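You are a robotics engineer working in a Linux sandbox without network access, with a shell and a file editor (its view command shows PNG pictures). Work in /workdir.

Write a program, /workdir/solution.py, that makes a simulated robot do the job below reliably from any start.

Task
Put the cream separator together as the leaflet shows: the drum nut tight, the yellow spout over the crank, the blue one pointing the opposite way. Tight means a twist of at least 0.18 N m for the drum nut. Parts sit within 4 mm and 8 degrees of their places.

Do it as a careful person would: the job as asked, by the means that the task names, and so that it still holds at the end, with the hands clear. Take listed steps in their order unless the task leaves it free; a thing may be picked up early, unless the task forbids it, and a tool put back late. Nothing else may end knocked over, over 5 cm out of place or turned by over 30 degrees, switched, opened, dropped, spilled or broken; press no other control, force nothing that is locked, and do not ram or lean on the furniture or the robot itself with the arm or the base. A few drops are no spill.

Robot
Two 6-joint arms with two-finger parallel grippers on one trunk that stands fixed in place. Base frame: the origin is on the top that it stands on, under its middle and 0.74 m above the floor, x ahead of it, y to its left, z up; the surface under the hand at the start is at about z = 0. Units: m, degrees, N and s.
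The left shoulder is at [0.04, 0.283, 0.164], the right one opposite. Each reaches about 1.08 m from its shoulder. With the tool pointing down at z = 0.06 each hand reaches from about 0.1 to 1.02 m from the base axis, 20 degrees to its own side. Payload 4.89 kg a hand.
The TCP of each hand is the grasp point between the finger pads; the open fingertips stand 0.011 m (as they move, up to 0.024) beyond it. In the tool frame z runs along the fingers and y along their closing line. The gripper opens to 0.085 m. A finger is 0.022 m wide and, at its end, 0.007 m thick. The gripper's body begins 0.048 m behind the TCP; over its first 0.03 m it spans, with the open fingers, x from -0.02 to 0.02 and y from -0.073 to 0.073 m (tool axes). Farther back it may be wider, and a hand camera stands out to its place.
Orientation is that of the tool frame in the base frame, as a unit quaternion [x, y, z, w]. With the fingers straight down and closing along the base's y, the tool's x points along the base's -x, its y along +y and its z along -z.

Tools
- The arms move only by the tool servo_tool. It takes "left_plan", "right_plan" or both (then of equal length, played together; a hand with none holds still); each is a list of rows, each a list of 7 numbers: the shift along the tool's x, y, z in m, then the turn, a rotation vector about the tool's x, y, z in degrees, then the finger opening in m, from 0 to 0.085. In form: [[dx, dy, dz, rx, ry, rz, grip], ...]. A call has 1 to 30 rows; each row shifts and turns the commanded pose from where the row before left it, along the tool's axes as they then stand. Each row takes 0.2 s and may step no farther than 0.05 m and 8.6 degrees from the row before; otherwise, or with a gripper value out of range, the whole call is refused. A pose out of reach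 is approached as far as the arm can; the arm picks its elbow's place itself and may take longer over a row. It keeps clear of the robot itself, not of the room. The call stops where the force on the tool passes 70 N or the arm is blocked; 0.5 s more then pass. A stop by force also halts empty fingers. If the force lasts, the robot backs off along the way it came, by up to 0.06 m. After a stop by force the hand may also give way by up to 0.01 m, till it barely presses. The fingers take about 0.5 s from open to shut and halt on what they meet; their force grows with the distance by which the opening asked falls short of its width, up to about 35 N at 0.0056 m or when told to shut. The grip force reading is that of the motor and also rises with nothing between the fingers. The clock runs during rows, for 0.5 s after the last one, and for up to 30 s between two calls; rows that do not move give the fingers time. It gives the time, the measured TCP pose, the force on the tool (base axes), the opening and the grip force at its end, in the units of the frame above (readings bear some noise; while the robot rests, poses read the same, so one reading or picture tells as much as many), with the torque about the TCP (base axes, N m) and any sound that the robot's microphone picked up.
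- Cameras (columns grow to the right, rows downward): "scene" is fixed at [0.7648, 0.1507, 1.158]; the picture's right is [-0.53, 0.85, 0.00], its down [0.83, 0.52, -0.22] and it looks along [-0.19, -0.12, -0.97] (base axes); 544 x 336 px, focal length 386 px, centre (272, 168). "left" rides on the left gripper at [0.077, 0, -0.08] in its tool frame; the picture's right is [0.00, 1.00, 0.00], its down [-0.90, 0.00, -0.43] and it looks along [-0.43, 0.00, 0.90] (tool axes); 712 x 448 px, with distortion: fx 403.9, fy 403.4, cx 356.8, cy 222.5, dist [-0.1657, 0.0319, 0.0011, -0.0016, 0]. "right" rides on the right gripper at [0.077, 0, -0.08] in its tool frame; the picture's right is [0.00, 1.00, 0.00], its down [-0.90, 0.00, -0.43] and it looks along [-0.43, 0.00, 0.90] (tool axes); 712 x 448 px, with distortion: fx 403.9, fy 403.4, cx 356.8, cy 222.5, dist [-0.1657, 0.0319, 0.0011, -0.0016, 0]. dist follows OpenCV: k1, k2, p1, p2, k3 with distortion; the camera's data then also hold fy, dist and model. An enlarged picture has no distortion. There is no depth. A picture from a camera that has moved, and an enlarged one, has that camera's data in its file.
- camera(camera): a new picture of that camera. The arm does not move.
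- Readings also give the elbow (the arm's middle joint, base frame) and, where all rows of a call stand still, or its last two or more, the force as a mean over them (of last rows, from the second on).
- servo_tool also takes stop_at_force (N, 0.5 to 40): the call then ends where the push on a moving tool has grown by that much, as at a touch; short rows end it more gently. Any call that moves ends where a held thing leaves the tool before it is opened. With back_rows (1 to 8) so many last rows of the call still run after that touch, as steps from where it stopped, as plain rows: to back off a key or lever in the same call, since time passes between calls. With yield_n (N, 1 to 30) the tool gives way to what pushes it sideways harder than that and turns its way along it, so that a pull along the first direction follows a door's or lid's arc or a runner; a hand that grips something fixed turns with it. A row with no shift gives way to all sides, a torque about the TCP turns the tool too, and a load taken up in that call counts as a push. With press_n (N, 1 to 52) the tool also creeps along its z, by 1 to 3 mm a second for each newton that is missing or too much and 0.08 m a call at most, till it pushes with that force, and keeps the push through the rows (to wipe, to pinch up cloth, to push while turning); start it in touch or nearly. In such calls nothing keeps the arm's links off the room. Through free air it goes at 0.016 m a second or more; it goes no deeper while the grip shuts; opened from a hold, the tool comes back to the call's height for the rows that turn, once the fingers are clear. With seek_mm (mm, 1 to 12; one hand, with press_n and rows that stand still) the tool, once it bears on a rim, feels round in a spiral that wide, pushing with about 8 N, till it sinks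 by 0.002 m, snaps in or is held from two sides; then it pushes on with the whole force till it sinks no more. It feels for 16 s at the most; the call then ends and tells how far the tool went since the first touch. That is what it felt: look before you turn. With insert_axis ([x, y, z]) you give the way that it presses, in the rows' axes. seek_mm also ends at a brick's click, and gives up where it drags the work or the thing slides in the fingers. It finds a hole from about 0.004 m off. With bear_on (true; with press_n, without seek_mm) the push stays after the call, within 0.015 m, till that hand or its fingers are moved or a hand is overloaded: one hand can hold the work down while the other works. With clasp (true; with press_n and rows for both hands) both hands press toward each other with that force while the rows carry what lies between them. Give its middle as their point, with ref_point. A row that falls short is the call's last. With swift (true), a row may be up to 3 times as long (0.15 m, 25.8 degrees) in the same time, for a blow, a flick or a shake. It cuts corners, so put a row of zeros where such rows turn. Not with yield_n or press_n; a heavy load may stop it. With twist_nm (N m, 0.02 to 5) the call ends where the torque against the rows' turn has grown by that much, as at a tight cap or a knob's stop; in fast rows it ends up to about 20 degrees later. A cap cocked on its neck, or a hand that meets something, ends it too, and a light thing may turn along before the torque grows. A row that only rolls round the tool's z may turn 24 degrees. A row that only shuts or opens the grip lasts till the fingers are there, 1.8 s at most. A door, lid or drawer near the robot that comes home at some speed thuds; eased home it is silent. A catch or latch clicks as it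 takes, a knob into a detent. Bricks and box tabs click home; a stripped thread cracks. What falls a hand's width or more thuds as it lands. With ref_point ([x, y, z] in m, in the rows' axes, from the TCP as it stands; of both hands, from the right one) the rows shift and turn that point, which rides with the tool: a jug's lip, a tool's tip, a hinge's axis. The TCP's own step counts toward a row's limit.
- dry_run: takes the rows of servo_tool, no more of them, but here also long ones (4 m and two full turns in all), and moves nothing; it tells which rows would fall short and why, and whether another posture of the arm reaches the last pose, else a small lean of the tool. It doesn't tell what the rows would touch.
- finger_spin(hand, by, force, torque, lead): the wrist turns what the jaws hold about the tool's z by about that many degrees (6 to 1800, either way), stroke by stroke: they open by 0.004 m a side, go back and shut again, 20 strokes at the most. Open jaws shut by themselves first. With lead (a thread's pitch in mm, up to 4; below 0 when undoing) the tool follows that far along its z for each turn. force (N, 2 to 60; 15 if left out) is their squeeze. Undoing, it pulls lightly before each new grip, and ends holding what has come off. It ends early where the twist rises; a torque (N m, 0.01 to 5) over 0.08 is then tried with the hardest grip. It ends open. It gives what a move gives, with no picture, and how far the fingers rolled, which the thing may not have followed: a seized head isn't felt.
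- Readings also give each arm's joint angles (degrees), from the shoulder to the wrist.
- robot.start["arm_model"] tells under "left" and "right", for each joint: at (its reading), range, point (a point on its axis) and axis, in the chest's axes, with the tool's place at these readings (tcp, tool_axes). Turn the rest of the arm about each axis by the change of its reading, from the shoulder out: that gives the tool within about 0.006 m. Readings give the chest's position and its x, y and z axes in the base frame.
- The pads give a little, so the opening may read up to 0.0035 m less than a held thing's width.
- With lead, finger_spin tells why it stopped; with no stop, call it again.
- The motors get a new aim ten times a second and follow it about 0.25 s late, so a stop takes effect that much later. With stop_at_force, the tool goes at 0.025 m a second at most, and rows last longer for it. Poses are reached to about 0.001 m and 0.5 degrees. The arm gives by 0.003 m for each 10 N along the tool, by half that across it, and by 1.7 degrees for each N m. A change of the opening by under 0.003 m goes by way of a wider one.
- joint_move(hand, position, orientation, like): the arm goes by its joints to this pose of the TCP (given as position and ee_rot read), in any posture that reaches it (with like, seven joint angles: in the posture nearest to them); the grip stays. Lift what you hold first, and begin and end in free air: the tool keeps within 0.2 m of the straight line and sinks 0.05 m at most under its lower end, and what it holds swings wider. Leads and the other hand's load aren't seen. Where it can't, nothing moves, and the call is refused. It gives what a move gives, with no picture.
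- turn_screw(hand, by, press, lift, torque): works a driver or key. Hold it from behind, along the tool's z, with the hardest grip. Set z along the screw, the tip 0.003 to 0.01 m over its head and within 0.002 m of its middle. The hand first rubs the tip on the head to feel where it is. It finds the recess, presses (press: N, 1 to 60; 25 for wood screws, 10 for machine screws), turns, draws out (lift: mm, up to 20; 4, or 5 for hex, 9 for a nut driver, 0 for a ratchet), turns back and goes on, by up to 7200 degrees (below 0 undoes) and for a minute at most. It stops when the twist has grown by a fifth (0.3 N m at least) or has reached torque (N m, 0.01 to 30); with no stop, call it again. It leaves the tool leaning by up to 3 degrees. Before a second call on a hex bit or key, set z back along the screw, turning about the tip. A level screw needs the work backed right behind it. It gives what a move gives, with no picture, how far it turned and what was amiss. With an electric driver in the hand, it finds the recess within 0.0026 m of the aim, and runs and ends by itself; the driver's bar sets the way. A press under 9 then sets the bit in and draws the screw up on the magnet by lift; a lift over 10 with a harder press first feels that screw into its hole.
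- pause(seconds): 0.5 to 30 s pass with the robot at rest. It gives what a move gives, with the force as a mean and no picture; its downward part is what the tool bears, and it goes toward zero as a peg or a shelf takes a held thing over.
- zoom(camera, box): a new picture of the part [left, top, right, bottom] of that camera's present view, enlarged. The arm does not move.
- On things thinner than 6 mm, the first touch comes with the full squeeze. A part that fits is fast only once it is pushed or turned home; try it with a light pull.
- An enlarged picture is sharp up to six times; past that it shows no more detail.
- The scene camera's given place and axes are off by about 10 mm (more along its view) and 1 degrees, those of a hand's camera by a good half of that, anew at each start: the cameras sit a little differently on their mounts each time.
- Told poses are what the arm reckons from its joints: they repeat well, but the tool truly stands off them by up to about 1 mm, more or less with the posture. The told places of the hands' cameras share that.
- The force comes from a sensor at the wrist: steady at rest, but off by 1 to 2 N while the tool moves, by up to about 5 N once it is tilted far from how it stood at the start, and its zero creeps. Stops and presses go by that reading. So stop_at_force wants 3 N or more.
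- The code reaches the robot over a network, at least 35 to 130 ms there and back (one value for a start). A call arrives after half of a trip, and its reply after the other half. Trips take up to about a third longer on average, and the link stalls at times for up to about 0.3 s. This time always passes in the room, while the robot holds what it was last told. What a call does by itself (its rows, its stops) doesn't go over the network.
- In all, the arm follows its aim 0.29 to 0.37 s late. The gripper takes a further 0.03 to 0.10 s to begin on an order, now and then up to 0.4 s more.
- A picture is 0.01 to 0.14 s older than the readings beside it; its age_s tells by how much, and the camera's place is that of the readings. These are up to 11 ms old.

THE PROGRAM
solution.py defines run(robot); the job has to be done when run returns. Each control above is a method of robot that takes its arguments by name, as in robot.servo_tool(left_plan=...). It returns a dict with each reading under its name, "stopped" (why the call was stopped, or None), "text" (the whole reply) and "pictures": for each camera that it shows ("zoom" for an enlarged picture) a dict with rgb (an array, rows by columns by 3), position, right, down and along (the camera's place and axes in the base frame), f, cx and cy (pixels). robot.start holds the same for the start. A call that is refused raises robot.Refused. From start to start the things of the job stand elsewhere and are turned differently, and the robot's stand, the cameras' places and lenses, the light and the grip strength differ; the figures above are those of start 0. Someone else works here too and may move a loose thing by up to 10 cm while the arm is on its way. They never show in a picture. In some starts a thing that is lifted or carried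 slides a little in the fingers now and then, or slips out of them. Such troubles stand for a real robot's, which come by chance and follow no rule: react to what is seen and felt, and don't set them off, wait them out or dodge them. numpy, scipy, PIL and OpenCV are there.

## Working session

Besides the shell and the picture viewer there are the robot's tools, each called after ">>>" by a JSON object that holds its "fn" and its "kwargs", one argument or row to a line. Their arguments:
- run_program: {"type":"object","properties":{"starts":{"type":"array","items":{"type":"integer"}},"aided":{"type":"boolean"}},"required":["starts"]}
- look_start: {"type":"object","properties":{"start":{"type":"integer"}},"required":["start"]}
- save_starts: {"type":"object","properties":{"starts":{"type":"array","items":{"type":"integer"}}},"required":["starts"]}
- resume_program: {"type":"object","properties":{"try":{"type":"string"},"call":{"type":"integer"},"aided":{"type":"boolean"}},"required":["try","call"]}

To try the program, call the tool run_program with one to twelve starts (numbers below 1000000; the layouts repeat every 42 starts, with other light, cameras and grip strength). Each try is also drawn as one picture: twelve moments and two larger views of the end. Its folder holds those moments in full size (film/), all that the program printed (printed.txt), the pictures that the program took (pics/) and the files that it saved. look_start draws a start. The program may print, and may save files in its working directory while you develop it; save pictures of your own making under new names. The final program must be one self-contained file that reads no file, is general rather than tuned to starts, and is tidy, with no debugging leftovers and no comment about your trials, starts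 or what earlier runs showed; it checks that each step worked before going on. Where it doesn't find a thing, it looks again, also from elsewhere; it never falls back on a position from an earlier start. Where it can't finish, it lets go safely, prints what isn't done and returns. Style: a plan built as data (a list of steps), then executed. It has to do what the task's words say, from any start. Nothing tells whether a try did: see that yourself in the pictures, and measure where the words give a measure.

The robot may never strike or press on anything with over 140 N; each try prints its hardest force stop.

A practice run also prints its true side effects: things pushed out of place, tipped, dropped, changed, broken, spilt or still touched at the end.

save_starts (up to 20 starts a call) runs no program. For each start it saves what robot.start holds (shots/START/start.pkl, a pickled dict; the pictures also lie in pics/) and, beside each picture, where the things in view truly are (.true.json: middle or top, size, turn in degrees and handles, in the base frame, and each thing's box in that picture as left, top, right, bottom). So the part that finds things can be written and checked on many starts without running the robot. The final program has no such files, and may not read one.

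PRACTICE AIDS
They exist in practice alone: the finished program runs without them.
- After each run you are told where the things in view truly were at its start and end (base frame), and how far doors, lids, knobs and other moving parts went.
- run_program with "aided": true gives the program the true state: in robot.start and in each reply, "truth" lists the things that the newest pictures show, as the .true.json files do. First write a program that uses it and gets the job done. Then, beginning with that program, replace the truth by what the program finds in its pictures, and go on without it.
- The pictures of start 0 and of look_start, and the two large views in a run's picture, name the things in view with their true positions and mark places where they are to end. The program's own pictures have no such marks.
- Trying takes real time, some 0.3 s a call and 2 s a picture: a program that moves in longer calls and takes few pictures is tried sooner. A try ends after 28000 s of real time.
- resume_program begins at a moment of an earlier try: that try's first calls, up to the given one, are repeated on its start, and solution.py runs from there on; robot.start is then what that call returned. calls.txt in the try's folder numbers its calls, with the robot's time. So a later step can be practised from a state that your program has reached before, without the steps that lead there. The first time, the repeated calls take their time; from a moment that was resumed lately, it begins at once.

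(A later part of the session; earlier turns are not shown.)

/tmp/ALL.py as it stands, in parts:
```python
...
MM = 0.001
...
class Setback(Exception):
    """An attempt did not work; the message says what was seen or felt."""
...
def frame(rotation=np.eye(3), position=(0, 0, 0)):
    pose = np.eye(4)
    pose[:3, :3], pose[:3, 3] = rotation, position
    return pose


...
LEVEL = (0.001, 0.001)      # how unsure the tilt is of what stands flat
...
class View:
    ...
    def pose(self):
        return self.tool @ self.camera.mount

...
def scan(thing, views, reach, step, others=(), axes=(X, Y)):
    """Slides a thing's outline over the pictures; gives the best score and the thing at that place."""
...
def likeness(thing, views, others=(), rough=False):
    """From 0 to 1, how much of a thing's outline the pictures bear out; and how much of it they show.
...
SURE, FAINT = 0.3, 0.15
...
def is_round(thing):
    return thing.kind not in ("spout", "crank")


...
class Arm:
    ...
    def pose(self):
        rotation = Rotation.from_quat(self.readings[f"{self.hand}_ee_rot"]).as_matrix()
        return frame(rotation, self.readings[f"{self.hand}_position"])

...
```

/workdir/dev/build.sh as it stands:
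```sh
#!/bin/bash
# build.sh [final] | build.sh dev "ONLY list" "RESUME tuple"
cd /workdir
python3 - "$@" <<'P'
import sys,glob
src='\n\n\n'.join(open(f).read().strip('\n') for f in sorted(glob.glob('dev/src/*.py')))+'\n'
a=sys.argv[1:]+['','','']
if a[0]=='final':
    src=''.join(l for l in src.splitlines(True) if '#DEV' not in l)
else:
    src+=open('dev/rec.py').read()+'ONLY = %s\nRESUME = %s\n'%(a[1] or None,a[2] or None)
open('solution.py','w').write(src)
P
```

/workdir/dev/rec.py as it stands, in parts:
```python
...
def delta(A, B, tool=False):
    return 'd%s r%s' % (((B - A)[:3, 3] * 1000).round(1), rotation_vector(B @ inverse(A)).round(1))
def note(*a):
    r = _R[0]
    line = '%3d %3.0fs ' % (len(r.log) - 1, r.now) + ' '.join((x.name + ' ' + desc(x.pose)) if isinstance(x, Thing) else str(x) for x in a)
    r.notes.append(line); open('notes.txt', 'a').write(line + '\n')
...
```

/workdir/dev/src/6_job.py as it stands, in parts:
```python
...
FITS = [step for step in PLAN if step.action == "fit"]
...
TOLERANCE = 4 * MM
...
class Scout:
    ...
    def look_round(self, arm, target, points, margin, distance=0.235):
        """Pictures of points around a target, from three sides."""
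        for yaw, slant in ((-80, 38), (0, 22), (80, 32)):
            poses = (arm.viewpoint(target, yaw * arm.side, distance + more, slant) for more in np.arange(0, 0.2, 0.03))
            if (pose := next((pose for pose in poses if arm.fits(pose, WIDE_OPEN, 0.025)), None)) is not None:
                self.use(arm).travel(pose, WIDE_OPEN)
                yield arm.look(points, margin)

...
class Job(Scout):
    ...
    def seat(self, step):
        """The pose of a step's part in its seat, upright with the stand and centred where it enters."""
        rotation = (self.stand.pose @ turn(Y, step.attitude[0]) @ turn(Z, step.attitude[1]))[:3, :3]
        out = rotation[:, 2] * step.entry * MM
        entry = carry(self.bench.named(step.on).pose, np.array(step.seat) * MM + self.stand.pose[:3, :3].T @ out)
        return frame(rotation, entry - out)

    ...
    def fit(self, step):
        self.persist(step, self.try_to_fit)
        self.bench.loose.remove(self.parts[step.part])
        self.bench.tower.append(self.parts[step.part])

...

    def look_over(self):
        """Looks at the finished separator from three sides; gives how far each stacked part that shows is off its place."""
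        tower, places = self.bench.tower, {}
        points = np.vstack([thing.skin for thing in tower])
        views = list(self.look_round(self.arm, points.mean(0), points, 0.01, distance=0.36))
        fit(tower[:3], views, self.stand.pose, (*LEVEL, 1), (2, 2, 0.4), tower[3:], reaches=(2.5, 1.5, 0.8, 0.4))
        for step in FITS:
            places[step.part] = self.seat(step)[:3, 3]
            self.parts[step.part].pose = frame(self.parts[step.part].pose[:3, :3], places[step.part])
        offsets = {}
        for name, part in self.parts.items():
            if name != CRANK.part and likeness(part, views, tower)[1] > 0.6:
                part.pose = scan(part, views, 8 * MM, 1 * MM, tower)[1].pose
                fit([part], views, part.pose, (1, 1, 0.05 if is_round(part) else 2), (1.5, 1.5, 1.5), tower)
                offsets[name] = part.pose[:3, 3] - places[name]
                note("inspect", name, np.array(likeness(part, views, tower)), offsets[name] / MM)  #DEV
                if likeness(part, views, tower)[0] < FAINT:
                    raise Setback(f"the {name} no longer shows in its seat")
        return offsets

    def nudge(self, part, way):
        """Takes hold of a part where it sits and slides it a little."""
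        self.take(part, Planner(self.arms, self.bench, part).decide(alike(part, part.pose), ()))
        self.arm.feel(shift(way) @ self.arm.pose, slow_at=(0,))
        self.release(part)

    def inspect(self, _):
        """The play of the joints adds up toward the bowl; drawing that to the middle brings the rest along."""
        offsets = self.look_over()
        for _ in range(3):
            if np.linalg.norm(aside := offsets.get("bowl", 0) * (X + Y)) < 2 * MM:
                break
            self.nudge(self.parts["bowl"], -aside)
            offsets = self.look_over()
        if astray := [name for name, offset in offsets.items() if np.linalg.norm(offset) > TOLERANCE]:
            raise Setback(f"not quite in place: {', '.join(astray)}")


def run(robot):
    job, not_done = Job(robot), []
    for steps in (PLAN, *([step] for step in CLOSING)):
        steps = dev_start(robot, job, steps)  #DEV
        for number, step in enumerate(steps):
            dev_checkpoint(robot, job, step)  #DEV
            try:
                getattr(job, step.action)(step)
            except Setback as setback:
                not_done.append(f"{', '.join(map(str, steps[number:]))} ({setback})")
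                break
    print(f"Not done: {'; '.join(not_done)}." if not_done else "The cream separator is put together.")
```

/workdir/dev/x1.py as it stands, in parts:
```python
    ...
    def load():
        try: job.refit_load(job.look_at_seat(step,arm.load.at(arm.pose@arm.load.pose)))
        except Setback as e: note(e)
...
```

View /workdir/runs/021_start1/film.png

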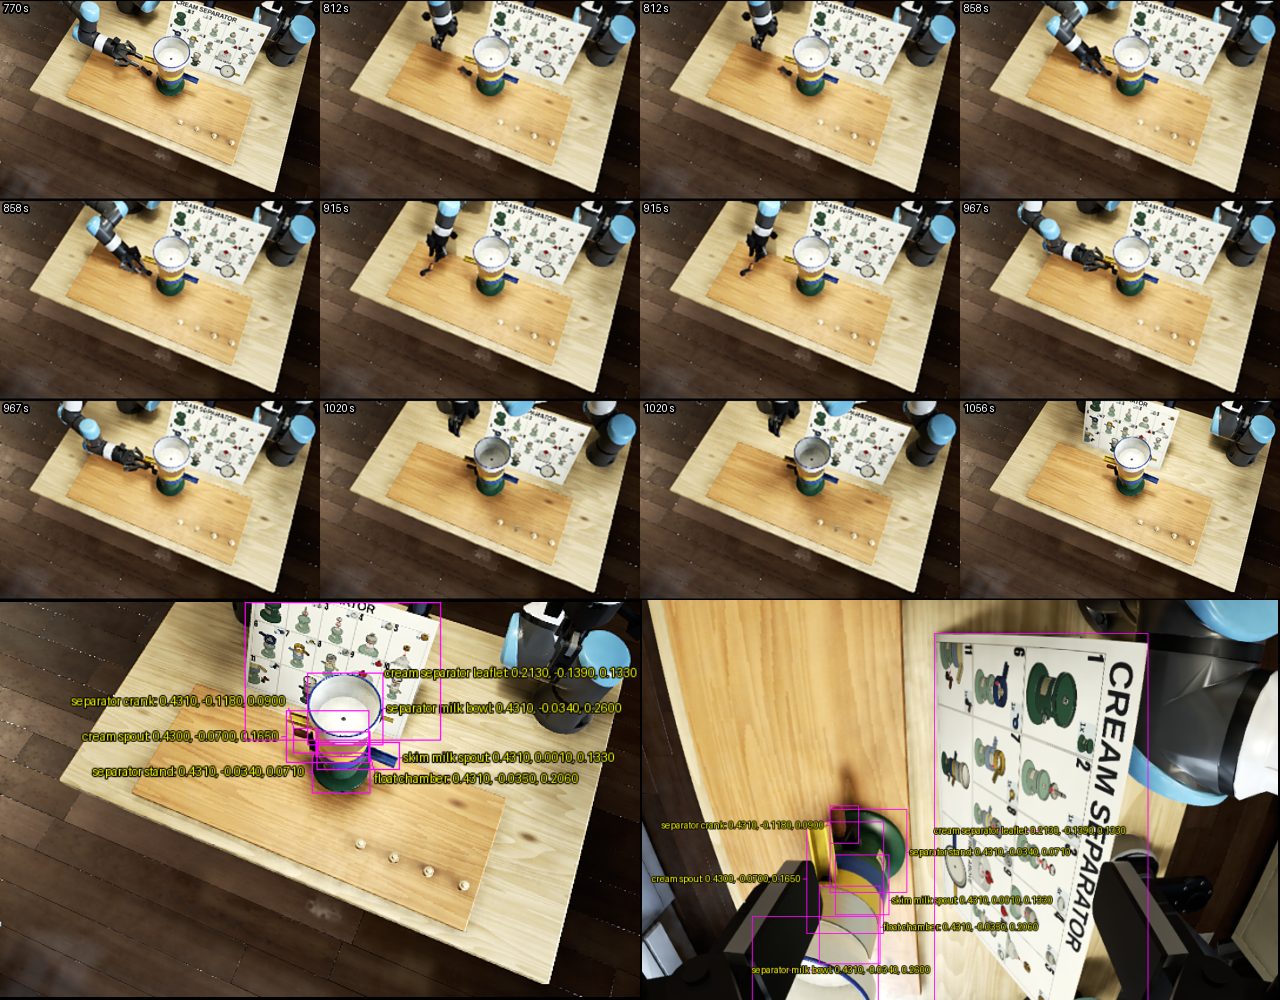

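```bash
cd /workdir; python3 - <<'P'
s=open('dev/src/6_job.py').read()
a=s.index('    def look_over(self):'); b=s.index('    def nudge(self')
s=s[:a]+'''    def look_over(self):
        """Looks at the finished separator from three sides; gives the parts that should show in their seats but don't."""
        tower, missing = self.bench.tower, []
        points = np.vstack([thing.skin for thing in tower])
        views = list(self.look_round(self.arm, points.mean(0), points, 0.01, distance=0.36))
        fit(tower[:3], views, self.stand.pose, (*LEVEL, 1), (2, 2, 0.4), tower[3:], reaches=(2.5, 1.5, 0.8, 0.4))
        for step in FITS:
            self.parts[step.part].pose = frame(self.parts[step.part].pose[:3, :3], self.seat(step)[:3, 3])
        for part in self.parts.values():
            if likeness(part, views, tower)[1] > 0.6:
                before = part.pose  #DEV
                part.pose = scan(part, views, 8 * MM, 1 * MM, tower)[1].pose
                fit([part], views, part.pose, (1, 1, 0.05 if is_round(part) else 2), (1.5, 1.5, 1.5), tower)
                note("inspect", part.name, np.array(likeness(part, views, tower)), delta(before, part.pose))  #DEV
                if likeness(part, views, tower)[0] < FAINT:
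                    missing.append(part.name)
        return missing

'''+s[b:]
a=s.index('    def inspect(self, _):'); b=s.index('def run(robot):')
s=s[:a]+'''    def inspect(self, _):
        """The play of the joints adds up toward the bowl; drawing that to the middle brings the rest along."""
        bowl = self.parts["bowl"]
        for nudges_left in (3, 2, 1, 0):
            astray = self.look_over()
            aside = (bowl.pose - self.stand.pose)[:3, 3] * (X + Y)
            if np.linalg.norm(aside) < TOLERANCE / 2 or bowl.name in astray or not nudges_left:
                break
            self.nudge(bowl, -aside)
        if astray := astray or [bowl.name] * int(np.linalg.norm(aside) > TOLERANCE):
            raise Setback(f"not seen in place: {', '.join(astray)}")


'''+s[b:]
open('dev/src/6_job.py','w').write(s)
P
sleep 100; tail -6 /tmp/p1b.txt | cut -c1-250; dev/build.sh dev; cat dev/s0.py | head -30
```

```text
9 yaw 89  LEAF(0.36,0.00) >crank:l5.0 d[-0. -1. -0.] up0.0 z0.0 crank:l2.7 d[-0.  -0.8 -0.6] up-0.4 z0.9 crank:l3.2 d[-0.3  0.  -0.9] up1.0 z0.0 LEAF(0.34,-0.10) 32s
10 yaw -5  LEAF(0.35,0.00) LEAF(0.36,0.08) crank:r5.0 d[-0.  -0.9 -0.5] up1.0 z0.0 LEAF(0.34,-0.04) 17s
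11 yaw 92  LEAF(0.31,0.00) LEAF(0.31,-0.08) crank:l3.4 d[-0.  -0.8 -0.6] up-0.4 z0.9 LEAF(0.31,0.00) crank:l3.3 d[-0.5  0.  -0.9] up1.0 z0.0 LEAF(0.31,-0.03) 49s
12 yaw 90  LEAF(0.36,0.00) >crank:l4.7 d[-0.  -1.  -0.2] up0.0 z0.0 crank:l2.5 d[-0.  -0.6 -0.8] up-0.4 z0.9 crank:l3.3 d[-0.5  0.  -0.9] up1.0 z0.0 LEAF(0.34,0.00) 56s
13 yaw 6  LEAF(0.36,0.00) crank:r4.2 d[-0.  -1.  -0.2] up1.0 z0.0 LEAF(0.35,-0.12) 15s
14 yaw -106  LEAF(0.36,0.00) >crank:r4.6 d[-0. -1. -0.] up0.0 z0.0 crank:r2.3 d[-0.  -0.8 -0.6] up-0.4 z0.9 crank:r3.3 d[-0.3  0.  -0.9] up1.0 z0.0 LEAF(0.33,-0.06) 115s
exec(open('/workdir/dev/p1.py').read().split("if __name__")[0])
def load(run):
    V,cams,T,L=load_views(run); S=pickle.load(open(f'/workdir/runs/{run}/states.pkl','rb')); s=[v for k,v in S.items() if isinstance(k,str)]; s=s[1] if len(s)>1 else s[0]
    for h,a in zip(HANDS,s['arms']): cams[h].mount=a[0]
    st=int(run.split('start')[1])%42; true=setup(st); job=Job(Fake(st)); job.stand.pose=s['tower'][0][2]; job.bench.tower=[job.stand]+[Thing(k,SHAPES[k],job.stand.pose) for k in('spindle','shaft')]
    R=[v for v in V if v.hand=='right']; Lf=[v for v in V if v.hand=='left']
    return job,true,R,Lf,V
RUNS=sorted(r.split('/')[-1] for r in glob.glob('/workdir/runs/01[34]_*'))+['009_start2','009_start4','010_start9']
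```

>>> {"fn": "run_program", "kwargs": {
  "starts": [5,10,11,12]
}}

```text
start 5: the program ran to its end; ended at 1031 s after 410 calls; force stops 0; side effects: none; picture: runs/022_start5/film.png
truly, at the start (base frame, m): separator stand middle [0.476, 0.08, 0.071], turned -9.0 degrees; drum base middle [0.564, 0.503, 0.041], turned 92.0 degrees; cone disc middle [0.595, 0.185, 0.028], turned 90.0 degrees; cone disc middle [0.595, 0.265, 0.028], turned 90.0 degrees; cone disc middle [0.595, 0.345, 0.028], turned 90.0 degrees; cone disc middle [0.595, 0.425, 0.028], turned 90.0 degrees; drum hood middle [0.661, 0.229, 0.036], turned 2.0 degrees; skim milk spout middle [0.42, -0.155, 0.033], turned -90.0 degrees; cream spout middle [0.52, -0.25, 0.033], turned 90.0 degrees; float chamber middle [0.584, -0.085, 0.042], turned -84.0 degrees; milk float middle [0.7, -0.335, 0.021], turned 132.0 degrees; separator milk bowl middle [0.36, 0.39, 0.046], turned -168.0 degrees; separator crank middle [0.626, 0.049, 0.023], turned 90.0 degrees; drum nut middle [0.683, -0.237, 0.021], turned 174.0 degrees; separator board middle [0.52, 0.05, 0.019], turned 90.0 degrees; cream separator leaflet middle [0.196, 0.04, 0.133], turned 98.0 degrees
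truly, at the end (base frame, m): separator stand middle [0.476, 0.08, 0.071], turned -9.0 degrees; drum base middle [0.475, 0.08, 0.154], turned 80.0 degrees; cone disc middle [0.475, 0.079, 0.161], turned 67.0 degrees; cone disc middle [0.475, 0.079, 0.156], turned 57.0 degrees; cone disc middle [0.475, 0.079, 0.151], turned 46.0 degrees; cone disc middle [0.475, 0.079, 0.147], turned 46.0 degrees; drum hood middle [0.476, 0.08, 0.16], turned -22.0 degrees; skim milk spout middle [0.44, 0.085, 0.133], turned 171.0 degrees; cream spout middle [0.508, 0.075, 0.165], turned -9.0 degrees; float chamber middle [0.474, 0.082, 0.206], turned -64.0 degrees; milk float middle [0.474, 0.082, 0.217], turned -175.0 degrees; separator milk bowl middle [0.474, 0.081, 0.26], turned 127.0 degrees; separator crank middle [0.559, 0.066, 0.09], turned -10.0 degrees; drum nut middle [0.475, 0.08, 0.189], turned 41.0 degrees; cream separator leaflet middle [0.195, 0.038, 0.133], turned 97.0 degrees
Setback: the drum base left the fingers.
Setback: the bowl left the fingers.
Setback: the crank left the fingers.
The cream separator is put together.
REAL 1909 s, in calls 1686 s

start 10: the program ran to its end; ended at 846 s after 322 calls; force stops 0; side effects: none; picture: runs/022_start10/film.png
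truly, at the start (base frame, m): separator stand middle [0.485, -0.055, 0.071], turned -5.0 degrees; drum base middle [0.72, 0.186, 0.055], turned 31.0 degrees; cone disc middle [0.638, 0.042, 0.028], turned 89.0 degrees; cone disc middle [0.639, 0.122, 0.028], turned 89.0 degrees; cone disc middle [0.641, 0.202, 0.028], turned 89.0 degrees; cone disc middle [0.642, 0.282, 0.028], turned 89.0 degrees; drum hood middle [0.525, 0.209, 0.036], turned 109.0 degrees; skim milk spout middle [0.458, -0.295, 0.033], turned -91.0 degrees; cream spout middle [0.557, -0.392, 0.033], turned 89.0 degrees; float chamber middle [0.644, -0.253, 0.042], turned 89.0 degrees; milk float middle [0.697, -0.378, 0.028], turned 168.0 degrees; separator milk bowl middle [0.478, 0.339, 0.042], turned 92.0 degrees; separator crank middle [0.667, -0.094, 0.023], turned 89.0 degrees; drum nut middle [0.703, -0.454, 0.021], turned -46.0 degrees; cream separator leaflet middle [0.246, -0.049, 0.133], turned 93.0 degrees; separator board middle [0.561, -0.091, 0.019], turned 89.0 degrees
truly, at the end (base frame, m): separator stand middle [0.485, -0.055, 0.071], turned -5.0 degrees; drum base middle [0.484, -0.055, 0.154], turned -5.0 degrees; cone disc middle [0.484, -0.055, 0.147], turned 81.0 degrees; cone disc middle [0.483, -0.055, 0.151], turned 64.0 degrees; cone disc middle [0.483, -0.055, 0.156], turned 41.0 degrees; cone disc middle [0.483, -0.055, 0.16], turned 41.0 degrees; drum hood middle [0.483, -0.055, 0.16], turned 88.0 degrees; skim milk spout middle [0.449, -0.052, 0.133], turned 175.0 degrees; cream spout middle [0.518, -0.057, 0.165], turned -5.0 degrees; float chamber middle [0.482, -0.055, 0.206], turned 104.0 degrees; milk float middle [0.482, -0.056, 0.217], turned -157.0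 degrees; separator milk bowl middle [0.483, -0.056, 0.26], turned 35.0 degrees; separator crank middle [0.569, -0.063, 0.09], turned -6.0 degrees; drum nut middle [0.484, -0.055, 0.189], turned -29.0 degrees; cream separator leaflet middle [0.243, -0.047, 0.133], turned 92.0 degrees
Setback: the chamber is not where it was.
The cream separator is put together.
REAL 1613 s, in calls 1420 s

start 11: the program ran to its end; ended at 800 s after 295 calls; force stops 0; side effects: none; picture: runs/022_start11/film.png
truly, at the start (base frame, m): separator stand middle [0.479, 0.014, 0.071], turned 92.0 degrees; drum base middle [0.674, 0.226, 0.055], turned -42.0 degrees; cone disc middle [0.59, 0.151, 0.028], turned 92.0 degrees; cone disc middle [0.587, 0.231, 0.028], turned 92.0 degrees; cone disc middle [0.585, 0.311, 0.028], turned 92.0 degrees; cone disc middle [0.582, 0.391, 0.028], turned 92.0 degrees; drum hood middle [0.389, 0.175, 0.036], turned 92.0 degrees; skim milk spout middle [0.426, -0.194, 0.033], turned -88.0 degrees; cream spout middle [0.529, -0.286, 0.033], turned 92.0 degrees; float chamber middle [0.63, -0.1, 0.042], turned -83.0 degrees; milk float middle [0.624, -0.372, 0.028], turned -95.0 degrees; separator milk bowl middle [0.407, 0.316, 0.046], turned 4.0 degrees; separator crank middle [0.625, 0.016, 0.023], turned 92.0 degrees; drum nut middle [0.597, -0.453, 0.007], turned -35.0 degrees; separator board middle [0.519, 0.014, 0.019], turned 92.0 degrees; cream separator leaflet middle [0.211, -0.031, 0.133], turned 90.0 degrees
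truly, at the end (base frame, m): separator stand middle [0.479, 0.014, 0.071], turned 92.0 degrees; drum base middle [0.479, 0.013, 0.154], turned -89.0 degrees; cone disc middle [0.479, 0.012, 0.161], turned 27.0 degrees; cone disc middle [0.479, 0.013, 0.151], turned 69.0 degrees; cone disc middle [0.479, 0.013, 0.147], turned 63.0 degrees; cone disc middle [0.479, 0.012, 0.156], turned 27.0 degrees; drum hood middle [0.479, 0.012, 0.16], turned 113.0 degrees; skim milk spout middle [0.48, -0.021, 0.133], turned -87.0 degrees; cream spout middle [0.476, 0.048, 0.165], turned 92.0 degrees; float chamber middle [0.478, 0.014, 0.206], turned -73.0 degrees; separator milk bowl middle [0.478, 0.014, 0.26], turned -29.0 degrees; separator crank middle [0.477, 0.098, 0.09], turned 92.0 degrees; cream separator leaflet middle [0.211, -0.04, 0.133], turned 90.0 degrees
Setback: the fingers met something on their way to the yellow spout.
The cream separator is put together.
REAL 1527 s, in calls 1323 s

start 12: the program ran to its end; ended at 1688 s after 580 calls; force stops 0; side effects: none; picture: runs/022_start12/film.png
truly, at the start (base frame, m): separator stand middle [0.535, 0.012, 0.071], turned 90.0 degrees; drum base middle [0.431, 0.246, 0.055], turned 108.0 degrees; cone disc middle [0.65, 0.146, 0.028], turned 90.0 degrees; cone disc middle [0.65, 0.226, 0.028], turned 90.0 degrees; cone disc middle [0.65, 0.306, 0.028], turned 90.0 degrees; cone disc middle [0.649, 0.386, 0.028], turned 90.0 degrees; drum hood middle [0.425, 0.125, 0.036], turned -87.0 degrees; skim milk spout middle [0.475, -0.194, 0.033], turned -90.0 degrees; cream spout middle [0.576, -0.289, 0.033], turned 90.0 degrees; float chamber middle [0.66, -0.149, 0.042], turned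 90.0 degrees; milk float middle [0.674, -0.454, 0.014], turned -56.0 degrees; separator milk bowl middle [0.508, 0.372, 0.046], turned -92.0 degrees; separator crank middle [0.681, 0.01, 0.023], turned 90.0 degrees; drum nut middle [0.737, -0.299, 0.021], turned 87.0 degrees; separator board middle [0.575, 0.011, 0.019], turned 90.0 degrees
truly, at the end (base frame, m): separator stand middle [0.535, 0.012, 0.071], turned 90.0 degrees; drum base middle [0.535, 0.011, 0.154], turned 87.0 degrees; cone disc middle [0.535, 0.01, 0.16], turned 63.0 degrees; cone disc middle [0.535, 0.01, 0.156], turned 63.0 degrees; cone disc middle [0.535, 0.01, 0.147], turned 58.0 degrees; cone disc middle [0.535, 0.01, 0.151], turned -4.0 degrees; drum hood middle [0.535, 0.01, 0.16], turned -100.0 degrees; skim milk spout middle [0.535, -0.024, 0.133], turned -89.0 degrees; cream spout middle [0.535, 0.045, 0.165], turned 90.0 degrees; float chamber middle [0.535, 0.01, 0.206], turned 110.0 degrees; separator milk bowl middle [0.535, 0.01, 0.26], turned -130.0 degrees; separator crank middle [0.535, 0.096, 0.09], turned 90.0 degrees; cream separator leaflet middle [0.224, -0.012, 0.133], turned 80.0 degrees
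Setback: the disc 1 has shifted too far in the fingers.
Setback: no hand can get hold of the disc 1.
Setback: no hand can get hold of the disc 1.
Setback: the blue spout left the fingers.
Setback: the crank left the fingers.
Setback: the crank left the fingers.
Setback: the crank is not where it was.
Setback: the crank left the fingers.
Setback: the crank doesn't show in its seat.
Setback: the crank is not where it was.
Setback: the crank doesn't show in its seat.
The cream separator is put together.
REAL 3042 s, in calls 2455 s
```

```bash
cd /workdir; tail -5 /tmp/p1b.txt | cut -c1-220; grep -n -E "quarters|calibrated" runs/022_*/notes.txt | cut -c1-130; awk '/STEP fit disc 1/,/STEP fit disc 2/' runs/022_start12/notes.txt | cut -c1-200
```

```text
15 yaw 89  LEAF(0.36,0.00) >crank:l5.2 d[-0.  -1.  -0.2] up0.0 z0.0 LEAF(0.36,-0.04) crank:l2.5 d[-0.  -0.6 -0.8] up-0.4 z0.9 crank:l3.3 d[-0.5  0.  -0.9] up1.0 z0.0 LEAF(0.34,-0.05) 119s
16 yaw 89  LEAF(0.37,0.00) LEAF(0.37,-0.08) >crank:l5.5 d[-0.  -1.  -0.2] up0.0 z0.0 crank:l2.6 d[-0.  -0.6 -0.8] up-0.4 z0.9 crank:l3.3 d[-0.5  0.  -0.9] up1.0 z0.0 LEAF(0.33,-0.16) 50s
17 yaw 90  LEAF(0.36,0.00) >crank:l4.8 d[-0. -1. -0.] up0.0 z0.0 crank:l2.5 d[-0.  -0.8 -0.6] up-0.4 z0.9 crank:l2.5 d[-0.  0. -1.] up1.0 z0.0 LEAF(0.34,-0.02) 24s
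18 yaw 90  LEAF(0.36,0.00) LEAF(0.37,-0.12) >crank:l7.6 d[-0.  -0.9 -0.3] up0.0 z0.0 crank:l3.3 d[-0.  -0.6 -0.8] up-0.4 z0.9 LEAF(0.37,0.00) crank:l3.2 d[-0.5  0.  -0.9] up1.0 z0.0 LEAF(0.37,-0.06) 38s
19 yaw 99  LEAF(0.32,0.00) LEAF(0.32,-0.08) crank:l4.9 d[-0.  -0.9 -0.5] up1.0 z0.0 LEAF(0.29,-0.12) 20s
runs/022_start10/notes.txt:2: 13  20s calibrated right 0.82 stand [483.6 -55.2  14. ] t0.0 y-0.0
runs/022_start10/notes.txt:3: 26  44s calibrated left 0.8 stand [483.7 -55.3  14. ] t0.0 y-0.0
runs/022_start10/notes.txt:4: 26  44s quarters [-0.72 -0.95 -0.84  0.37]
runs/022_start11/notes.txt:2: 13  20s calibrated right 0.8 stand [479.4  12.9  14. ] t0.0 y-0.0
runs/022_start11/notes.txt:3: 26  45s calibrated left 0.81 stand [479.4  12.6  14. ] t0.0 y0.0
runs/022_start11/notes.txt:4: 26  45s quarters [-0.15  0.31 -1.07 -0.77]
runs/022_start12/notes.txt:2: 13  21s calibrated right 0.77 stand [534.5  11.3  14. ] t0.0 y-0.0
runs/022_start12/notes.txt:3: 26  46s calibrated left 0.77 stand [536.   10.4  14. ] t0.0 y0.0
runs/022_start12/notes.txt:4: 26  46s quarters [-0.6   0.31 -1.28 -0.71]
runs/022_start5/notes.txt:2: 13  20s calibrated right 0.74 stand [475.   80.3  14. ] t0.0 y-0.0
runs/022_start5/notes.txt:3: 26  45s calibrated left 0.81 stand [474.9  80.   14. ] t0.0 y0.0
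runs/022_start5/notes.txt:4: 26  45s quarters [-0.24 -0.98 -0.71  0.24]
 69 163s ==== STEP fit disc 1
 69 163s move disc 1 True left 0.07 d [ 0.  0. -1.] to [537.    9.7 139.5] t0.0 y-29.9
 71 168s glance disc 1 0.8 d[-0.6  0.2  0.7] r[-0.3 -0.1  0. ]
 74 173s glance disc 1 0.72 d[ 0.2 -0.1 -0.4] r[-0.1 -0.1  0. ]
 75 175s gripped disc 1 48.0
 78 181s load disc 1 [0.49 0.44] d[ 0.3  0.6 -0.8] r[-2.1  0.   0. ]
 78 181s tower drum base [0.59 0.95] all 0.65 of 1.55 d[-0.4  0.1  0.1] r[-0.1 -0.1 -0. ]
 80 188s push disc 1 True out 28.7 [-0.5, 1.0, -0.9]
 83 192s load disc 1 [0.47 0.42] d[-0.   0.  -0.2] r[-0.5  0.3  0. ]
 83 192s tower drum base [0.57 0.95] all 0.62 of 1.65 d[ 0.4 -0.1  0.1] r[-0. -0.  0.]
 83 192s SETBACK the disc 1 has shifted too far in the fingers
 91 209s search disc 1 False 0.07 disc 1 [ 390.2 -119.8    1. ] t0.1 y0.0
 91 209s search disc 1 True 0.3 disc 1 [ 486.7 -148.8   35.5] t140.2 y103.1
 91 209s SETBACK no hand can get hold of the disc 1
 98 236s search disc 1 False 0.16 disc 1 [ 575.1 -313.    18.1] t0.7 y-0.0
 98 236s search disc 1 True 0.34 disc 1 [ 562.3 -328.9   36.9] t146.9 y-9.3
 98 236s SETBACK no hand can get hold of the disc 1
104 260s search disc 1 False 0.18 disc 1 [ 566.7 -320.6   18.8] t1.1 y0.0
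104 260s search disc 1 True 0.23 disc 1 [ 563.7 -319.    29.8] t143.4 y-168.2
106 267s search disc 1 False 0.16 disc 1 [ 566.3 -321.4   19.4] t2.1 y0.0
106 267s search disc 1 True 0.23 disc 1 [ 560.4 -324.5   30.7] t141.3 y-87.6
120 292s search disc 1 False 0.16 disc 1 [ 569.4 -320.4   13.5] t1.3 y0.0
120 292s search disc 1 True 0.24 disc 1 [ 560.2 -324.2   30.8] t141.9 y-87.6
126 333s search tower disc 1 0.69 disc 1 [535.3  10.2 137.6] t0.2 y90.3
126 333s ==== STEP fit disc 2
```

```bash
cd /workdir; awk '/STEP fit blue/,/STEP fit yellow/' runs/022_start12/notes.txt | cut -c1-170; echo; awk '/STEP fit crank/,/STEP stand clear/' runs/022_start12/notes.txt | cut -c1-170
```

```text
201 659s ==== STEP fit blue spout
201 659s move blue spout True right 0.68 d [ 0.  0. -1.] to [533.9  11.2 114.6] t0.0 y-89.8
203 665s glance blue spout 0.72 d[ 0.9  0.3 -0.7] r[-0.2 -0.7 -0. ]
206 670s glance blue spout 0.69 d[-0.1  0.   0.1] r[ 0.1  0.1 -0. ]
208 673s gripped blue spout 21.9
209 675s SETBACK the blue spout left the fingers
216 690s search blue spout False 0.66 blue spout [ 478.5 -168.3   14.4] t0.1 y-89.4
216 690s move blue spout True right 0.67 d [ 0.  0. -1.] to [533.9  11.2 114.6] t0.0 y-89.8
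218 696s glance blue spout 0.64 d[ 0.2 -0.1 -0.2] r[ 0.1 -0.1  0. ]
221 702s glance blue spout 0.62 d[0.1 0.1 0.1] r[ 0.  -0.3  0.3]
222 703s gripped blue spout 21.9
225 710s load blue spout [0.64] d[ 0.2 -0.  -0.2] r[0.5 0.  0.4]
225 710s tower stand [0.72 0.77] all 0.53 of 2.85 d[ 0.6  0.1 -0.4] r[ 0. -0. -0.]
227 718s push blue spout True out -0.0 [0.1, 1.1, 0.6]
230 721s tower stand [0. 0.] all 0.54 of 1.85 d[ 0.1  0.3 -0.3] r[0. 0. 0.]
230 721s seated blue spout 0.62 d[ 0.1 -0.5  0.3] r[-0.4  1.   0.4]
230 721s ==== STEP lay ready crank
230 721s move crank False left 5.73 d [-0.   -0.98 -0.17] to [539.5 250.2  23.4] t89.1 y60.6
233 760s glance crank 0.74 d[ 0.5 -0.6 -1. ] r[-0.3 -0.  -0.4]
236 766s glance crank 0.67 d[ 0.1  0.1 -0.3] r[ 0.4  0.7 -0.1]
238 768s gripped crank 18.3
240 773s call servo_tool stopped in row 8 (left hand): the held thing left the tool; the commanded pose is now the measured one [0.2, 1.2, -0.8]
240 773s SETBACK the crank left the fingers
247 785s search crank False 0.62 crank [672.8  18.6  22.1] t89.3 y101.6
247 785s move crank True left 3.58 d [-0.   -0.87 -0.5 ] to [489.4 236.7  18.1] t25.6 y-30.0
258 841s leaflet [365.  -81.7   0.1] t0.0 y-0.5 [0.11 0.14 0.15 0.19 0.2  0.24 0.29 0.31 0.33 0.53]
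261 852s glance crank 0.7 d[-0.5  0.3  0.6] r[ 0.9  0.6 -0.5]
264 857s glance crank 0.44 d[0.4 0.2 0.2] r[ 0.2 -0.  -0.3]
266 860s gripped crank 18.3
268 867s call servo_tool stopped in row 23 (left hand): the held thing left the tool; the commanded pose is now the measured one [-3.4, 1.2, -3.2]
268 867s SETBACK the crank left the fingers
275 879s search crank False 0.54 crank [692.2  34.8  20.9] t88.9 y-98.3
275 879s move crank False left 5.65 d [-0.   -0.87  0.5 ] to [549.2 235.7  23.5] t88.9 y-98.3
277 897s glance crank 0.72 d[-0.1  0.5  2.2] r[-0.6 -0.9  0. ]
280 903s glance crank 0.71 d[-0.  -0.   0.1] r[-0.1 -0.4 -0. ]
282 906s gripped crank 18.0
285 913s load crank [0.44 0.35] d[ 2.9  0.7 -4.5] r[-0.5 -3.8  0.5]
290 921s glance crank 0.76 d[-0.   0.4 -2.7] r[-1.  -0.8  0.7]
290 921s move crank True left 2.4 d [-0.   -0.64 -0.77] to [606.2 251.5  18.1] t25.6 y180.0
292 935s glance crank 0.32 d[ 4.2 -0.6  0.4] r[ 0.1 -0.2 -0.5]
295 941s glance crank 0.25 d[-3.2 -4.8  0.5] r[ 1.2 -0.3 -2.5]
295 941s SETBACK the crank is not where it was
301 953s search crank False 0.58 crank [549.1 236.1  22.5] t89.7 y-97.8
301 953s move crank False left 4.63 d [-0. -1. -0.] to [549.1 236.   23.4] t89.7 y-97.8
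303 968s glance crank 0.6 d[-0.3 -0.   1.4] r[-0.4 -0.1 -0.1]
306 974s glance crank 0.57 d[ 0.1 -0.   0.2] r[ 0.3 -0.3  0. ]
307 975s gripped crank 18.3
310 978s load crank [0.73] d[-0.5  0.2  0. ] r[-0.1 -0.2  0.2]
315 986s glance crank 0.57 d[-0.4  0.  -1.7] r[0.3 0.3 0.5]
315 986s move crank True left 2.8 d [-0.   -0.64 -0.77] to [606.2 251.5  18.1] t25.6 y180.0
317 998s glance crank 0.59 d[-0.7  0.2  0.3] r[-0.1 -0.5  0.2]
320 1004s glance crank 0.42 d[-0.7 -0.   0.1] r[-0.3 -0.  -0.1]
322 1007s gripped crank 18.3
324 1014s call servo_tool stopped in row 24 (left hand): the held thing left the tool; the commanded pose is now the measured one [0.4, 1.1, -4.1]
324 1014s SETBACK the crank left the fingers
331 1026s search crank False 0.56 crank [576.1 320.2  22.9] t90.0 y-80.7
331 1026s ==== STEP fit yellow spout

391 1184s ==== STEP fit crank
391 1184s move crank False left 7.05 d [-0.   -0.94 -0.34] to [489.5 326.3  18.1] t25.6 y30.0
393 1205s glance crank 0.69 d[-0.8 -0.1  1.6] r[-0.  -0.2  0.1]
396 1210s glance crank 0.54 d[-0.3 -0.1  0.1] r[-0.2  0.1 -0.1]
397 1212s gripped crank 18.3
401 1222s load crank [0.72] d[-1.  -0.2  0.8] r[ 0.4 -0.1  0.4]
406 1230s glance crank 0.66 d[ 0.4 -0.2 -0.4] r[-0.1 -0.3 -0.1]
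406 1230s move crank True left 3.3 d [-0.5   0.   -0.87] to [535.7  63.8  72.3] t90.0 y-84.2
408 1245s glance crank 0.53 d[ 3.1  1.9 -0.1] r[ 0.7 -1.4  0.2]
411 1250s glance crank 0.62 d[-1.5 -0.8 -0.2] r[-0.6  1.2  0. ]
413 1253s gripped crank 18.3
417 1264s load crank [0.6] d[-1.1  0.4  0.6] r[ 0.3 -0.7 -0.2]
417 1264s tower shaft [0. 0.] all 0.36 of 1.18 d[-1.1  0.  -1.2] r[-0. -0.  0.]
423 1272s shaft [0.58 2.  ] d[ 1.7 -0.3  0.1] r[ 0. -0.  0.]
426 1280s push crank True out 12.0 [-4.7, -4.2, 0.6]
429 1284s load crank [0.59] d[ 0.   0.  -0.3] r[-0.  -0.3  0. ]
429 1284s tower shaft [0. 0.] all 0.30 of 1.18 d[-0.5  0.   0. ] r[ 0. -0. -0.]
435 1292s shaft [0.58 2.  ] d[ 1.7 -0.8  0.1] r[ 0. -0.  0.]
437 1298s push crank True out 13.9 [-4.6, -3.0, -0.7]
441 1306s push crank True out 12.9 [-4.2, -3.5, -0.8]
444 1314s push crank True out 13.1 [-4.1, -2.0, -1.3]
448 1322s push crank True out 11.3 [-3.9, -3.0, -0.5]
452 1331s push crank True out 11.9 [-4.2, -3.6, -1.0]
456 1342s push crank False out -6.1 [-4.3, -2.5, -2.2]
457 1342s load crank [0.28 0.21] d[-3.7 -1.4  1.4] r[ 1.  -1.8 -5.3]
460 1345s tower shaft [0. 0.] all 0.44 of 1.06 d[ 0.4 -0.   0.1] r[ 0. -0. -0.]
460 1345s seated crank 0.04 d[ 0.8 -0.1  0. ] r[ 1.  -0.8  0.7]
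460 1345s SETBACK the crank doesn't show in its seat
468 1361s search tower crank 0.13 crank [540.1  63.2  71.2] t90.6 y161.0
472 1387s search crank False 0.16 crank [354.5 -66.8  12.6] t90.8 y97.1
472 1387s search crank True 0.55 crank [532.6 118.9  37.9] t137.2 y99.5
472 1387s move crank False left 6.48 d [-0.85 -0.49  0.17] to [515.4 341.5  19. ] t32.0 y180.0
474 1423s glance crank 0.67 d[-1.   0.7 -0.9] r[-0.3 -0.3  0.2]
477 1429s glance crank 0.51 d[-0.6 -0.  -0.1] r[-0.5  0.2 -0.3]
479 1432s gripped crank 18.3
483 1444s load crank [0.56] d[0.8 0.3 0.2] r[ 0.1 -1.2  0. ]
488 1452s glance crank 0.08 d[-6.5 -4.7  0.5] r[ 0.8  0.4 -1.4]
488 1452s SETBACK the crank is not where it was
493 1463s search crank False 0.62 crank [514.3 355.1  22.8] t89.2 y-150.9
493 1463s move crank False left 7.25 d [-0.   -0.94 -0.34] to [489.5 326.3  18.1] t25.6 y30.0
495 1490s glance crank 0.8 d[-0.7  0.1  0.7] r[-1.2  0.5  0.1]
498 1495s glance crank 0.6 d[-0.2  0.2  0.1] r[ 0.2  0.4 -0.3]
500 1498s gripped crank 18.3
504 1509s load crank [0.74] d[-2.9 -0.9  0.8] r[ 0.4 -0.5  1.9]
509 1518s glance crank 0.7 d[-0.2 -1.   0.3] r[ 0.1 -0.   0.4]
509 1518s move crank True left 3.3 d [-0.5   0.   -0.87] to [535.9  64.   72.9] t90.0 y-132.1
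511 1533s glance crank 0.49 d[ 0.9  1.2 -3.8] r[ 0.5 -0.8 -0.2]
514 1538s glance crank 0.57 d[2.  1.  2.5] r[ 0.3 -0.8  0.2]
516 1541s gripped crank 18.3
520 1552s load crank [0.6] d[0.3 0.2 0.8] r[0.1 0.6 0. ]
520 1552s tower shaft [0. 0.] all 0.35 of 1.20 d[-1.4 -0.  -1.8] r[-0.  -0.  -0.1]
526 1560s shaft [0.59 2.  ] d[ 0.9 -0.2  0.1] r[-0. -0. -0.]
528 1566s push crank True out 13.5 [-3.8, -2.4, -0.9]
531 1570s load crank [0.6] d[0.1 0.1 0.1] r[-0.1  0.2 -0.1]
531 1570s tower shaft [0. 0.] all 0.34 of 1.15 d[-0.5 -0.   0. ] r[ 0. -0.  0.]
537 1578s shaft [0.52 2.  ] d[ 1.3 -0.7  0.4] r[ 0.  0. -0.]
539 1585s push crank True out 13.2 [-4.4, -2.3, -0.8]
542 1592s push crank True out 13.9 [-4.3, -1.9, 0.2]
545 1598s push crank True out 14.9 [-3.6, -3.8, -1.3]
549 1609s push crank False out -3.3 [-3.4, 2.8, 1.9]
550 1609s load crank [0.5  0.31] d[ 0.8 -0.4 -1.6] r[ 0.4 -0.4  0.3]
553 1613s tower shaft [0. 0.] all 0.40 of 1.05 d[ 0.5 -0.  -0.1] r[ 0. -0.  0.]
553 1613s seated crank 0.26 d[1.5 0.6 0.1] r[ 1.1 -0.7 -0.7]
553 1613s SETBACK the crank doesn't show in its seat
561 1629s search tower crank 0.53 crank [536.2  63.5  72.5] t93.1 y88.6
561 1629s ==== STEP inspect
567 1656s inspect blue spout [0.58 0.77] d[-0.2  0.3 -1. ] r[-0.5 -0.2 -0.4]
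567 1656s inspect yellow spout [0.56 0.77] d[-0.6  0.8  0.2] r[-0.1  0.6 -0.7]
567 1656s inspect bowl [0.6  2.64] d[-0.5  0.6  0.5] r[-0.5  0.2  0. ]
567 1656s inspect crank [0.38 1.36] d[ 1.3  1.  -1.5] r[0.1 0.4 0.4]
567 1656s ==== STEP empty hands
569 1660s ==== STEP put leaflet back
580 1688s leaflet [318.9 -27.2   0.1] t0.0 y-10.0 [0.11 0.16 0.22 0.24 0.26 0.28 0.29 0.35 0.5  0.5 ]
580 1688s ==== STEP stand clear
```

```bash
cd /workdir; for r in 022_start5 022_start10 022_start11; do echo == $r; awk '/STEP fit crank/,/STEP inspect/' runs/$r/notes.txt | grep -v -E "glance|gripped|STEP" | cut -c1-130; done; grep -h -E "search [a-z 0-9]+ True" runs/0*/notes.txt | cut -c1-100
```

```text
== 022_start5
303 803s move crank True right 5.58 d [-0.   -0.77 -0.64] to [527.   71.6  72.2] t90.0 y-87.6
314 831s leaflet [308.6  39.7   0.1] t0.0 y-0.0 [0.15 0.17 0.17 0.19 0.29 0.3  0.31 0.33 0.33 0.49]
323 850s call servo_tool stopped in row 10 (right hand): the held thing left the tool; the commanded pose is now the measured one 
323 850s SETBACK the crank left the fingers
330 862s search crank False 0.63 crank [ 506.5 -161.1   23.9] t89.7 y-155.2
330 862s move crank False right 9.86 d [-0. -1.  0.] to [ 487.1 -295.9   24.1] t89.7 y84.8
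339 890s load crank [0.68] d[ 0.  -0.7  0.3] r[-0.  -0.3  0.1]
344 898s move crank True right 5.18 d [-0.   -0.77 -0.64] to [527.   71.6  72.2] t90.0 y-87.6
355 922s load crank [0.62] d[-0.1 -0.2  0.9] r[-0.4  0.7 -0.4]
355 922s tower shaft [0.4 1. ] all 0.34 of 2.55 d[0.3 0.2 0.1] r[ 0.  -0.   0.2]
359 928s shaft [0.54 1.  ] d[ 1.  -0.6  0.4] r[-0. -0. -0.]
361 934s push crank True out 13.9 [0.3, 0.9, 2.3]
364 937s load crank [0.64] d[-0.5 -0.2  0. ] r[-0.  -0.1 -0.5]
364 937s tower shaft [0.45 1.  ] all 0.34 of 2.51 d[ 0.4  0.2 -0.1] r[ 0.  -0.   0.1]
368 943s shaft [0.52 1.  ] d[ 0.9 -1.   0.3] r[-0. -0. -0.]
371 951s push crank True out -1.8 [0.8, 0.0, 2.0]
372 951s load crank [0.57] d[ 0.  -0.1 -0.8] r[ 1.1 -0.1  0.5]
375 954s tower shaft [0. 0.] all 0.29 of 0.83 d[-0.7 -0.3 -0.1] r[-0.  0.  0.]
375 954s seated crank 0.5 d[ 0.6 -0.1  0.1] r[-0.6 -2.8 -0.5]
== 022_start10
240 674s move crank True right 5.07 d [-0.   -0.87 -0.5 ] to [535.8 -59.1  72.5] t90.0 y-8.7
251 703s leaflet [346.8  79.5   0.2] t0.0 y0.1 [0.12 0.15 0.2  0.2  0.22 0.23 0.25 0.25 0.33 0.51]
262 730s load crank [0.63] d[0.3 0.  0.9] r[-0.7 -0.5 -0.2]
262 730s tower shaft [0.28 1.  ] all 0.29 of 2.41 d[ 0.7 -1.  -0.4] r[ 0. -0. -0.]
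266 735s shaft [0.56 1.  ] d[ 0.9 -0.6  0.2] r[-0. -0.  0.]
269 744s push crank True out -1.5 [1.8, 2.8, 2.2]
270 744s load crank [0.58] d[ 0.1 -0.3 -0.8] r[-0.5  1.2 -0.9]
273 747s tower shaft [0. 0.] all 0.29 of 0.77 d[-0.3 -0.1  0.3] r[-0.   0.   0.1]
273 747s seated crank 0.58 d[ 0.4 -0.   0.3] r[-2. -3.  0.]
== 022_start11
252 698s move crank True left 4.32 d [-0. -1.  0.] to [477.5  65.7  73.1] t90.0 y-37.8
263 728s leaflet [309.  -39.4   0.1] t0.0 y-0.1 [0.16 0.19 0.23 0.24 0.26 0.28 0.28 0.32 0.33 0.46]
274 753s load crank [0.54 0.49] d[ 0.  -0.3  0.7] r[ 0.5 -0.8  0.2]
274 753s tower shaft [0.5 1. ] all 0.38 of 1.54 d[ 0.7  0.8 -1.2] r[-0.   0.  -0.2]
278 759s shaft [0.79 1.  ] d[ 0.2 -0.   0.4] r[0. 0. 0.]
281 767s push crank True out -1.8 [1.7, -1.9, 0.4]
282 767s load crank [0.63] d[-0.5 -0.2  0.1] r[ 1.2 -0.9 -0.4]
285 771s tower shaft [0. 0.] all 0.30 of 0.47 d[ 0.  -1.1 -0. ] r[-0.  -0.   0.1]
285 771s seated crank 0.68 d[ 0.4 -0.3  0.6] r[-0.8 -2.8 -0.3]
 49 131s search drum base True 0.12 drum base [613.4 173.4  47.7] t111.1 y-103.3
 51 144s search drum base True 0.17 drum base [548.6 213.7  46.3] t90.3 y-5.2
 64 176s search drum base True 0.24 drum base [ 455.  -218.1   23.4] t48.8 y-70.7
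 84 241s search drum base True 0.23 drum base [ 456.3 -231.7   26.1] t49.7 y-83.1
 98 292s search drum base True 0.18 drum base [ 450.4 -209.9   21.8] t48.5 y-48.9
283 822s search crank True 0.64 crank [ 331.  -216.8    6.4] t25.6 y116.9
292 868s search crank True 0.0 None
294 876s search crank True 0.0 None
276 808s search crank True 0.27 crank [ 428.6 -138.4   19.2] t24.0 y-96.0
278 820s search crank True 0.27 crank [ 428.6 -138.4   19.2] t24.0 y-96.0
292 852s search crank True 0.24 crank [ 423.6 -184.9   18.1] t23.7 y83.6
306 901s search crank True 0.26 crank [ 423.4 -184.1   20.7] t27.1 y83.7
320 952s search crank True 0.26 crank [ 428.7 -138.    17.5] t27.3 y-95.4
323 838s search crank True 0.52 crank [525.4 279.   18.8] t25.6 y36.8
 10 809s search crank True 0.49 crank [ 428.6 -136.6   35.3] t136.9 y-96.9
 32 886s search crank True 0.56 crank [ 516.3 -351.6   17.6] t25.7 y150.6
160 1191s search crank True 0.58 crank [ 502.3 -346.2   18. ] t25.7 y149.0
 10 816s search crank True 0.5 crank [ 428.5 -136.5   35.7] t137.1 y-96.9
 32 894s search crank True 0.58 crank [ 516.9 -352.3   17.4] t25.6 y150.3
 91 209s search disc 1 True 0.3 disc 1 [ 486.7 -148.8   35.5] t140.2 y103.1
 98 236s search disc 1 True 0.34 disc 1 [ 562.3 -328.9   36.9] t146.9 y-9.3
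104 260s search disc 1 True 0.23 disc 1 [ 563.7 -319.    29.8] t143.4 y-168.2
106 267s search disc 1 True 0.23 disc 1 [ 560.4 -324.5   30.7] t141.3 y-87.6
120 292s search disc 1 True 0.24 disc 1 [ 560.2 -324.2   30.8] t141.9 y-87.6
472 1387s search crank True 0.55 crank [532.6 118.9  37.9] t137.2 y99.5
```

```bash
cd /workdir; cat dev/v3.py | head -30; python3 dev/v3.py 022_start12:417 022_start12:423 022_start12:457 022_start12:553
```

```text
# v3.py run:call[:next] ... : overlay of the belief (as at that call, or as at the next picture) on its pictures
exec(open('/workdir/dev/ld.py').read())
C={}
def get(run,calls=None):
    if calls is not None or run not in C: C.clear(); C[run]=load_views(run,calls=calls)[0],pickle.load(open(f'/workdir/runs/{run}/states.pkl','rb'))
    return C[run]
def belief(run,call,nxt=False):
    V,S=get(run,[call]); v=next(v for v in V if v.call==call); s=S[min(k for k in S if isinstance(k,int) and k>call) if nxt else call]
    m,o,l=S[call]['arms'][HANDS.index(v.hand)]; v.camera.mount=m
    th=[Thing(n,SHAPES[k],p) for n,k,p in s['tower']+s['loose'] if p is not None]
    if l: th.append(Thing(l[0],SHAPES[l[1]],v.tool@l[2]))
    return v,th
if __name__=='__main__' and sys.argv[0].endswith('v3.py'):
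    ims=[]
    for a in sys.argv[1:]:
        a=a.split(':'); v,th=belief(a[0],int(a[1]),len(a)>2); ims.append(overlay(v,th))
    sheet(ims,3,scale=.66)Traceback (most recent call last):
  File "/workdir/dev/v3.py", line 16, in <module>
    a=a.split(':'); v,th=belief(a[0],int(a[1]),len(a)>2); ims.append(overlay(v,th))
                         ~~~~~~^^^^^^^^^^^^^^^^^^^^^^^^^
  File "/workdir/dev/v3.py", line 8, in belief
    V,S=get(run,[call]); v=next(v for v in V if v.call==call); s=S[min(k for k in S if isinstance(k,int) and k>call) if nxt else call]
                           ~~~~^^^^^^^^^^^^^^^^^^^^^^^^^^^^^^
StopIteration
```

```bash
cd /workdir; sed -n 415,426p runs/022_start12/calls.txt; cat dev/ld.py; python3 - <<'P'
import pickle
L=pickle.load(open('runs/022_start12/log.pkl','rb')); print(len(L),[(i,L[i][0]) for i in range(414,426)])
P
```

```text
415 1262.2 s servo_tool
416 1263.8 s servo_tool
417 1263.9 s zoom
418 1265.5 s servo_tool
419 1267.5 s servo_tool
420 1267.6 s zoom
421 1269.8 s servo_tool
422 1270.0 s zoom
423 1272.0 s servo_tool
424 1273.4 s servo_tool
425 1278.6 s servo_tool
426 1279.6 s servo_tool
# loads the sources into this namespace + dev helpers
import glob,pickle,sys,time
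exec(compile('\n'.join(open(f).read() for f in sorted(glob.glob('/workdir/dev/src/*.py'))),'ALL','exec'))
open('/tmp/ALL.py','w').write('\n'.join(open(f).read() for f in sorted(glob.glob('/workdir/dev/src/*.py'))))
np.set_printoptions(precision=2,suppress=True,linewidth=200)
def load_views(run,cams=None,calls=None):
    L=pickle.load(open(f'/workdir/runs/{run}/log.pkl','rb')); cams=cams or {h:Camera() for h in HANDS}; last={}; V=[]; T={}
    for i,(n,k,r) in enumerate(L):
        if 'left_position' in r: last=r
        if n=='zoom' and k['camera'] in HANDS and (calls is None or i in calls):
            p=dict(r['pictures']['zoom']); p['rgb']=cv2.imdecode(p['png'],1); h=k['camera']
            v=View(p,cams[h],last[h+'_position'],last[h+'_finger_gap']); v.hand=h; v.call=i; v.truth=r.get('truth'); V.append(v)
        for t in r.get('truth') or []:
            T.setdefault(t['name']+(' %.2f'%t['centre'][1] if t['name']=='cone disc' else ''),t)
    return V,cams,T,L
def overlay(v,things,others=(),gam=.6,scale=1):
    im=((v.rgb[:,:,::-1]/255.)**gam*255).astype(np.uint8)
    if scale!=1: im=cv2.resize(im,None,fx=scale,fy=scale)
    for t in things:
        _,px,_,_=v.sight(t,[*things,*others])
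        for u in (px+.5)*scale-.5: cv2.circle(im,(int(round(u[0]*8)),int(round(u[1]*8))),7,(255,0,255) if 'stand' in t.name else (0,255,0),-1,cv2.LINE_AA,3)
    return im
def sheet(ims,cols,out='/tmp/a.png',scale=1.):
    h,w=ims[0].shape[:2]; ims=[cv2.resize(i,(int(w*scale),int(h*scale)),interpolation=cv2.INTER_AREA) for i in ims]
    while len(ims)%cols: ims.append(ims[0]*0)
    cv2.imwrite(out,np.vstack([np.hstack(ims[i:i+cols]) for i in range(0,len(ims),cols)]))
def desc(T): return '%s tilt %.1f yaw %.1f'%((T[:3,3]*1000).round(1),tilt_of(T),np.degrees(np.arctan2(T[1,0],T[0,0])))
def note(*a): pass
581 [(414, 'servo_tool'), (415, 'servo_tool'), (416, 'servo_tool'), (417, 'zoom'), (418, 'servo_tool'), (419, 'servo_tool'), (420, 'zoom'), (421, 'servo_tool'), (422, 'zoom'), (423, 'servo_tool'), (424, 'servo_tool'), (425, 'servo_tool')]
```

```bash
cd /workdir; python3 dev/v3.py 022_start12:417:n 022_start12:420 022_start12:422 022_start12:457 022_start12:460 022_start12:553
```

```text
(no output)
```

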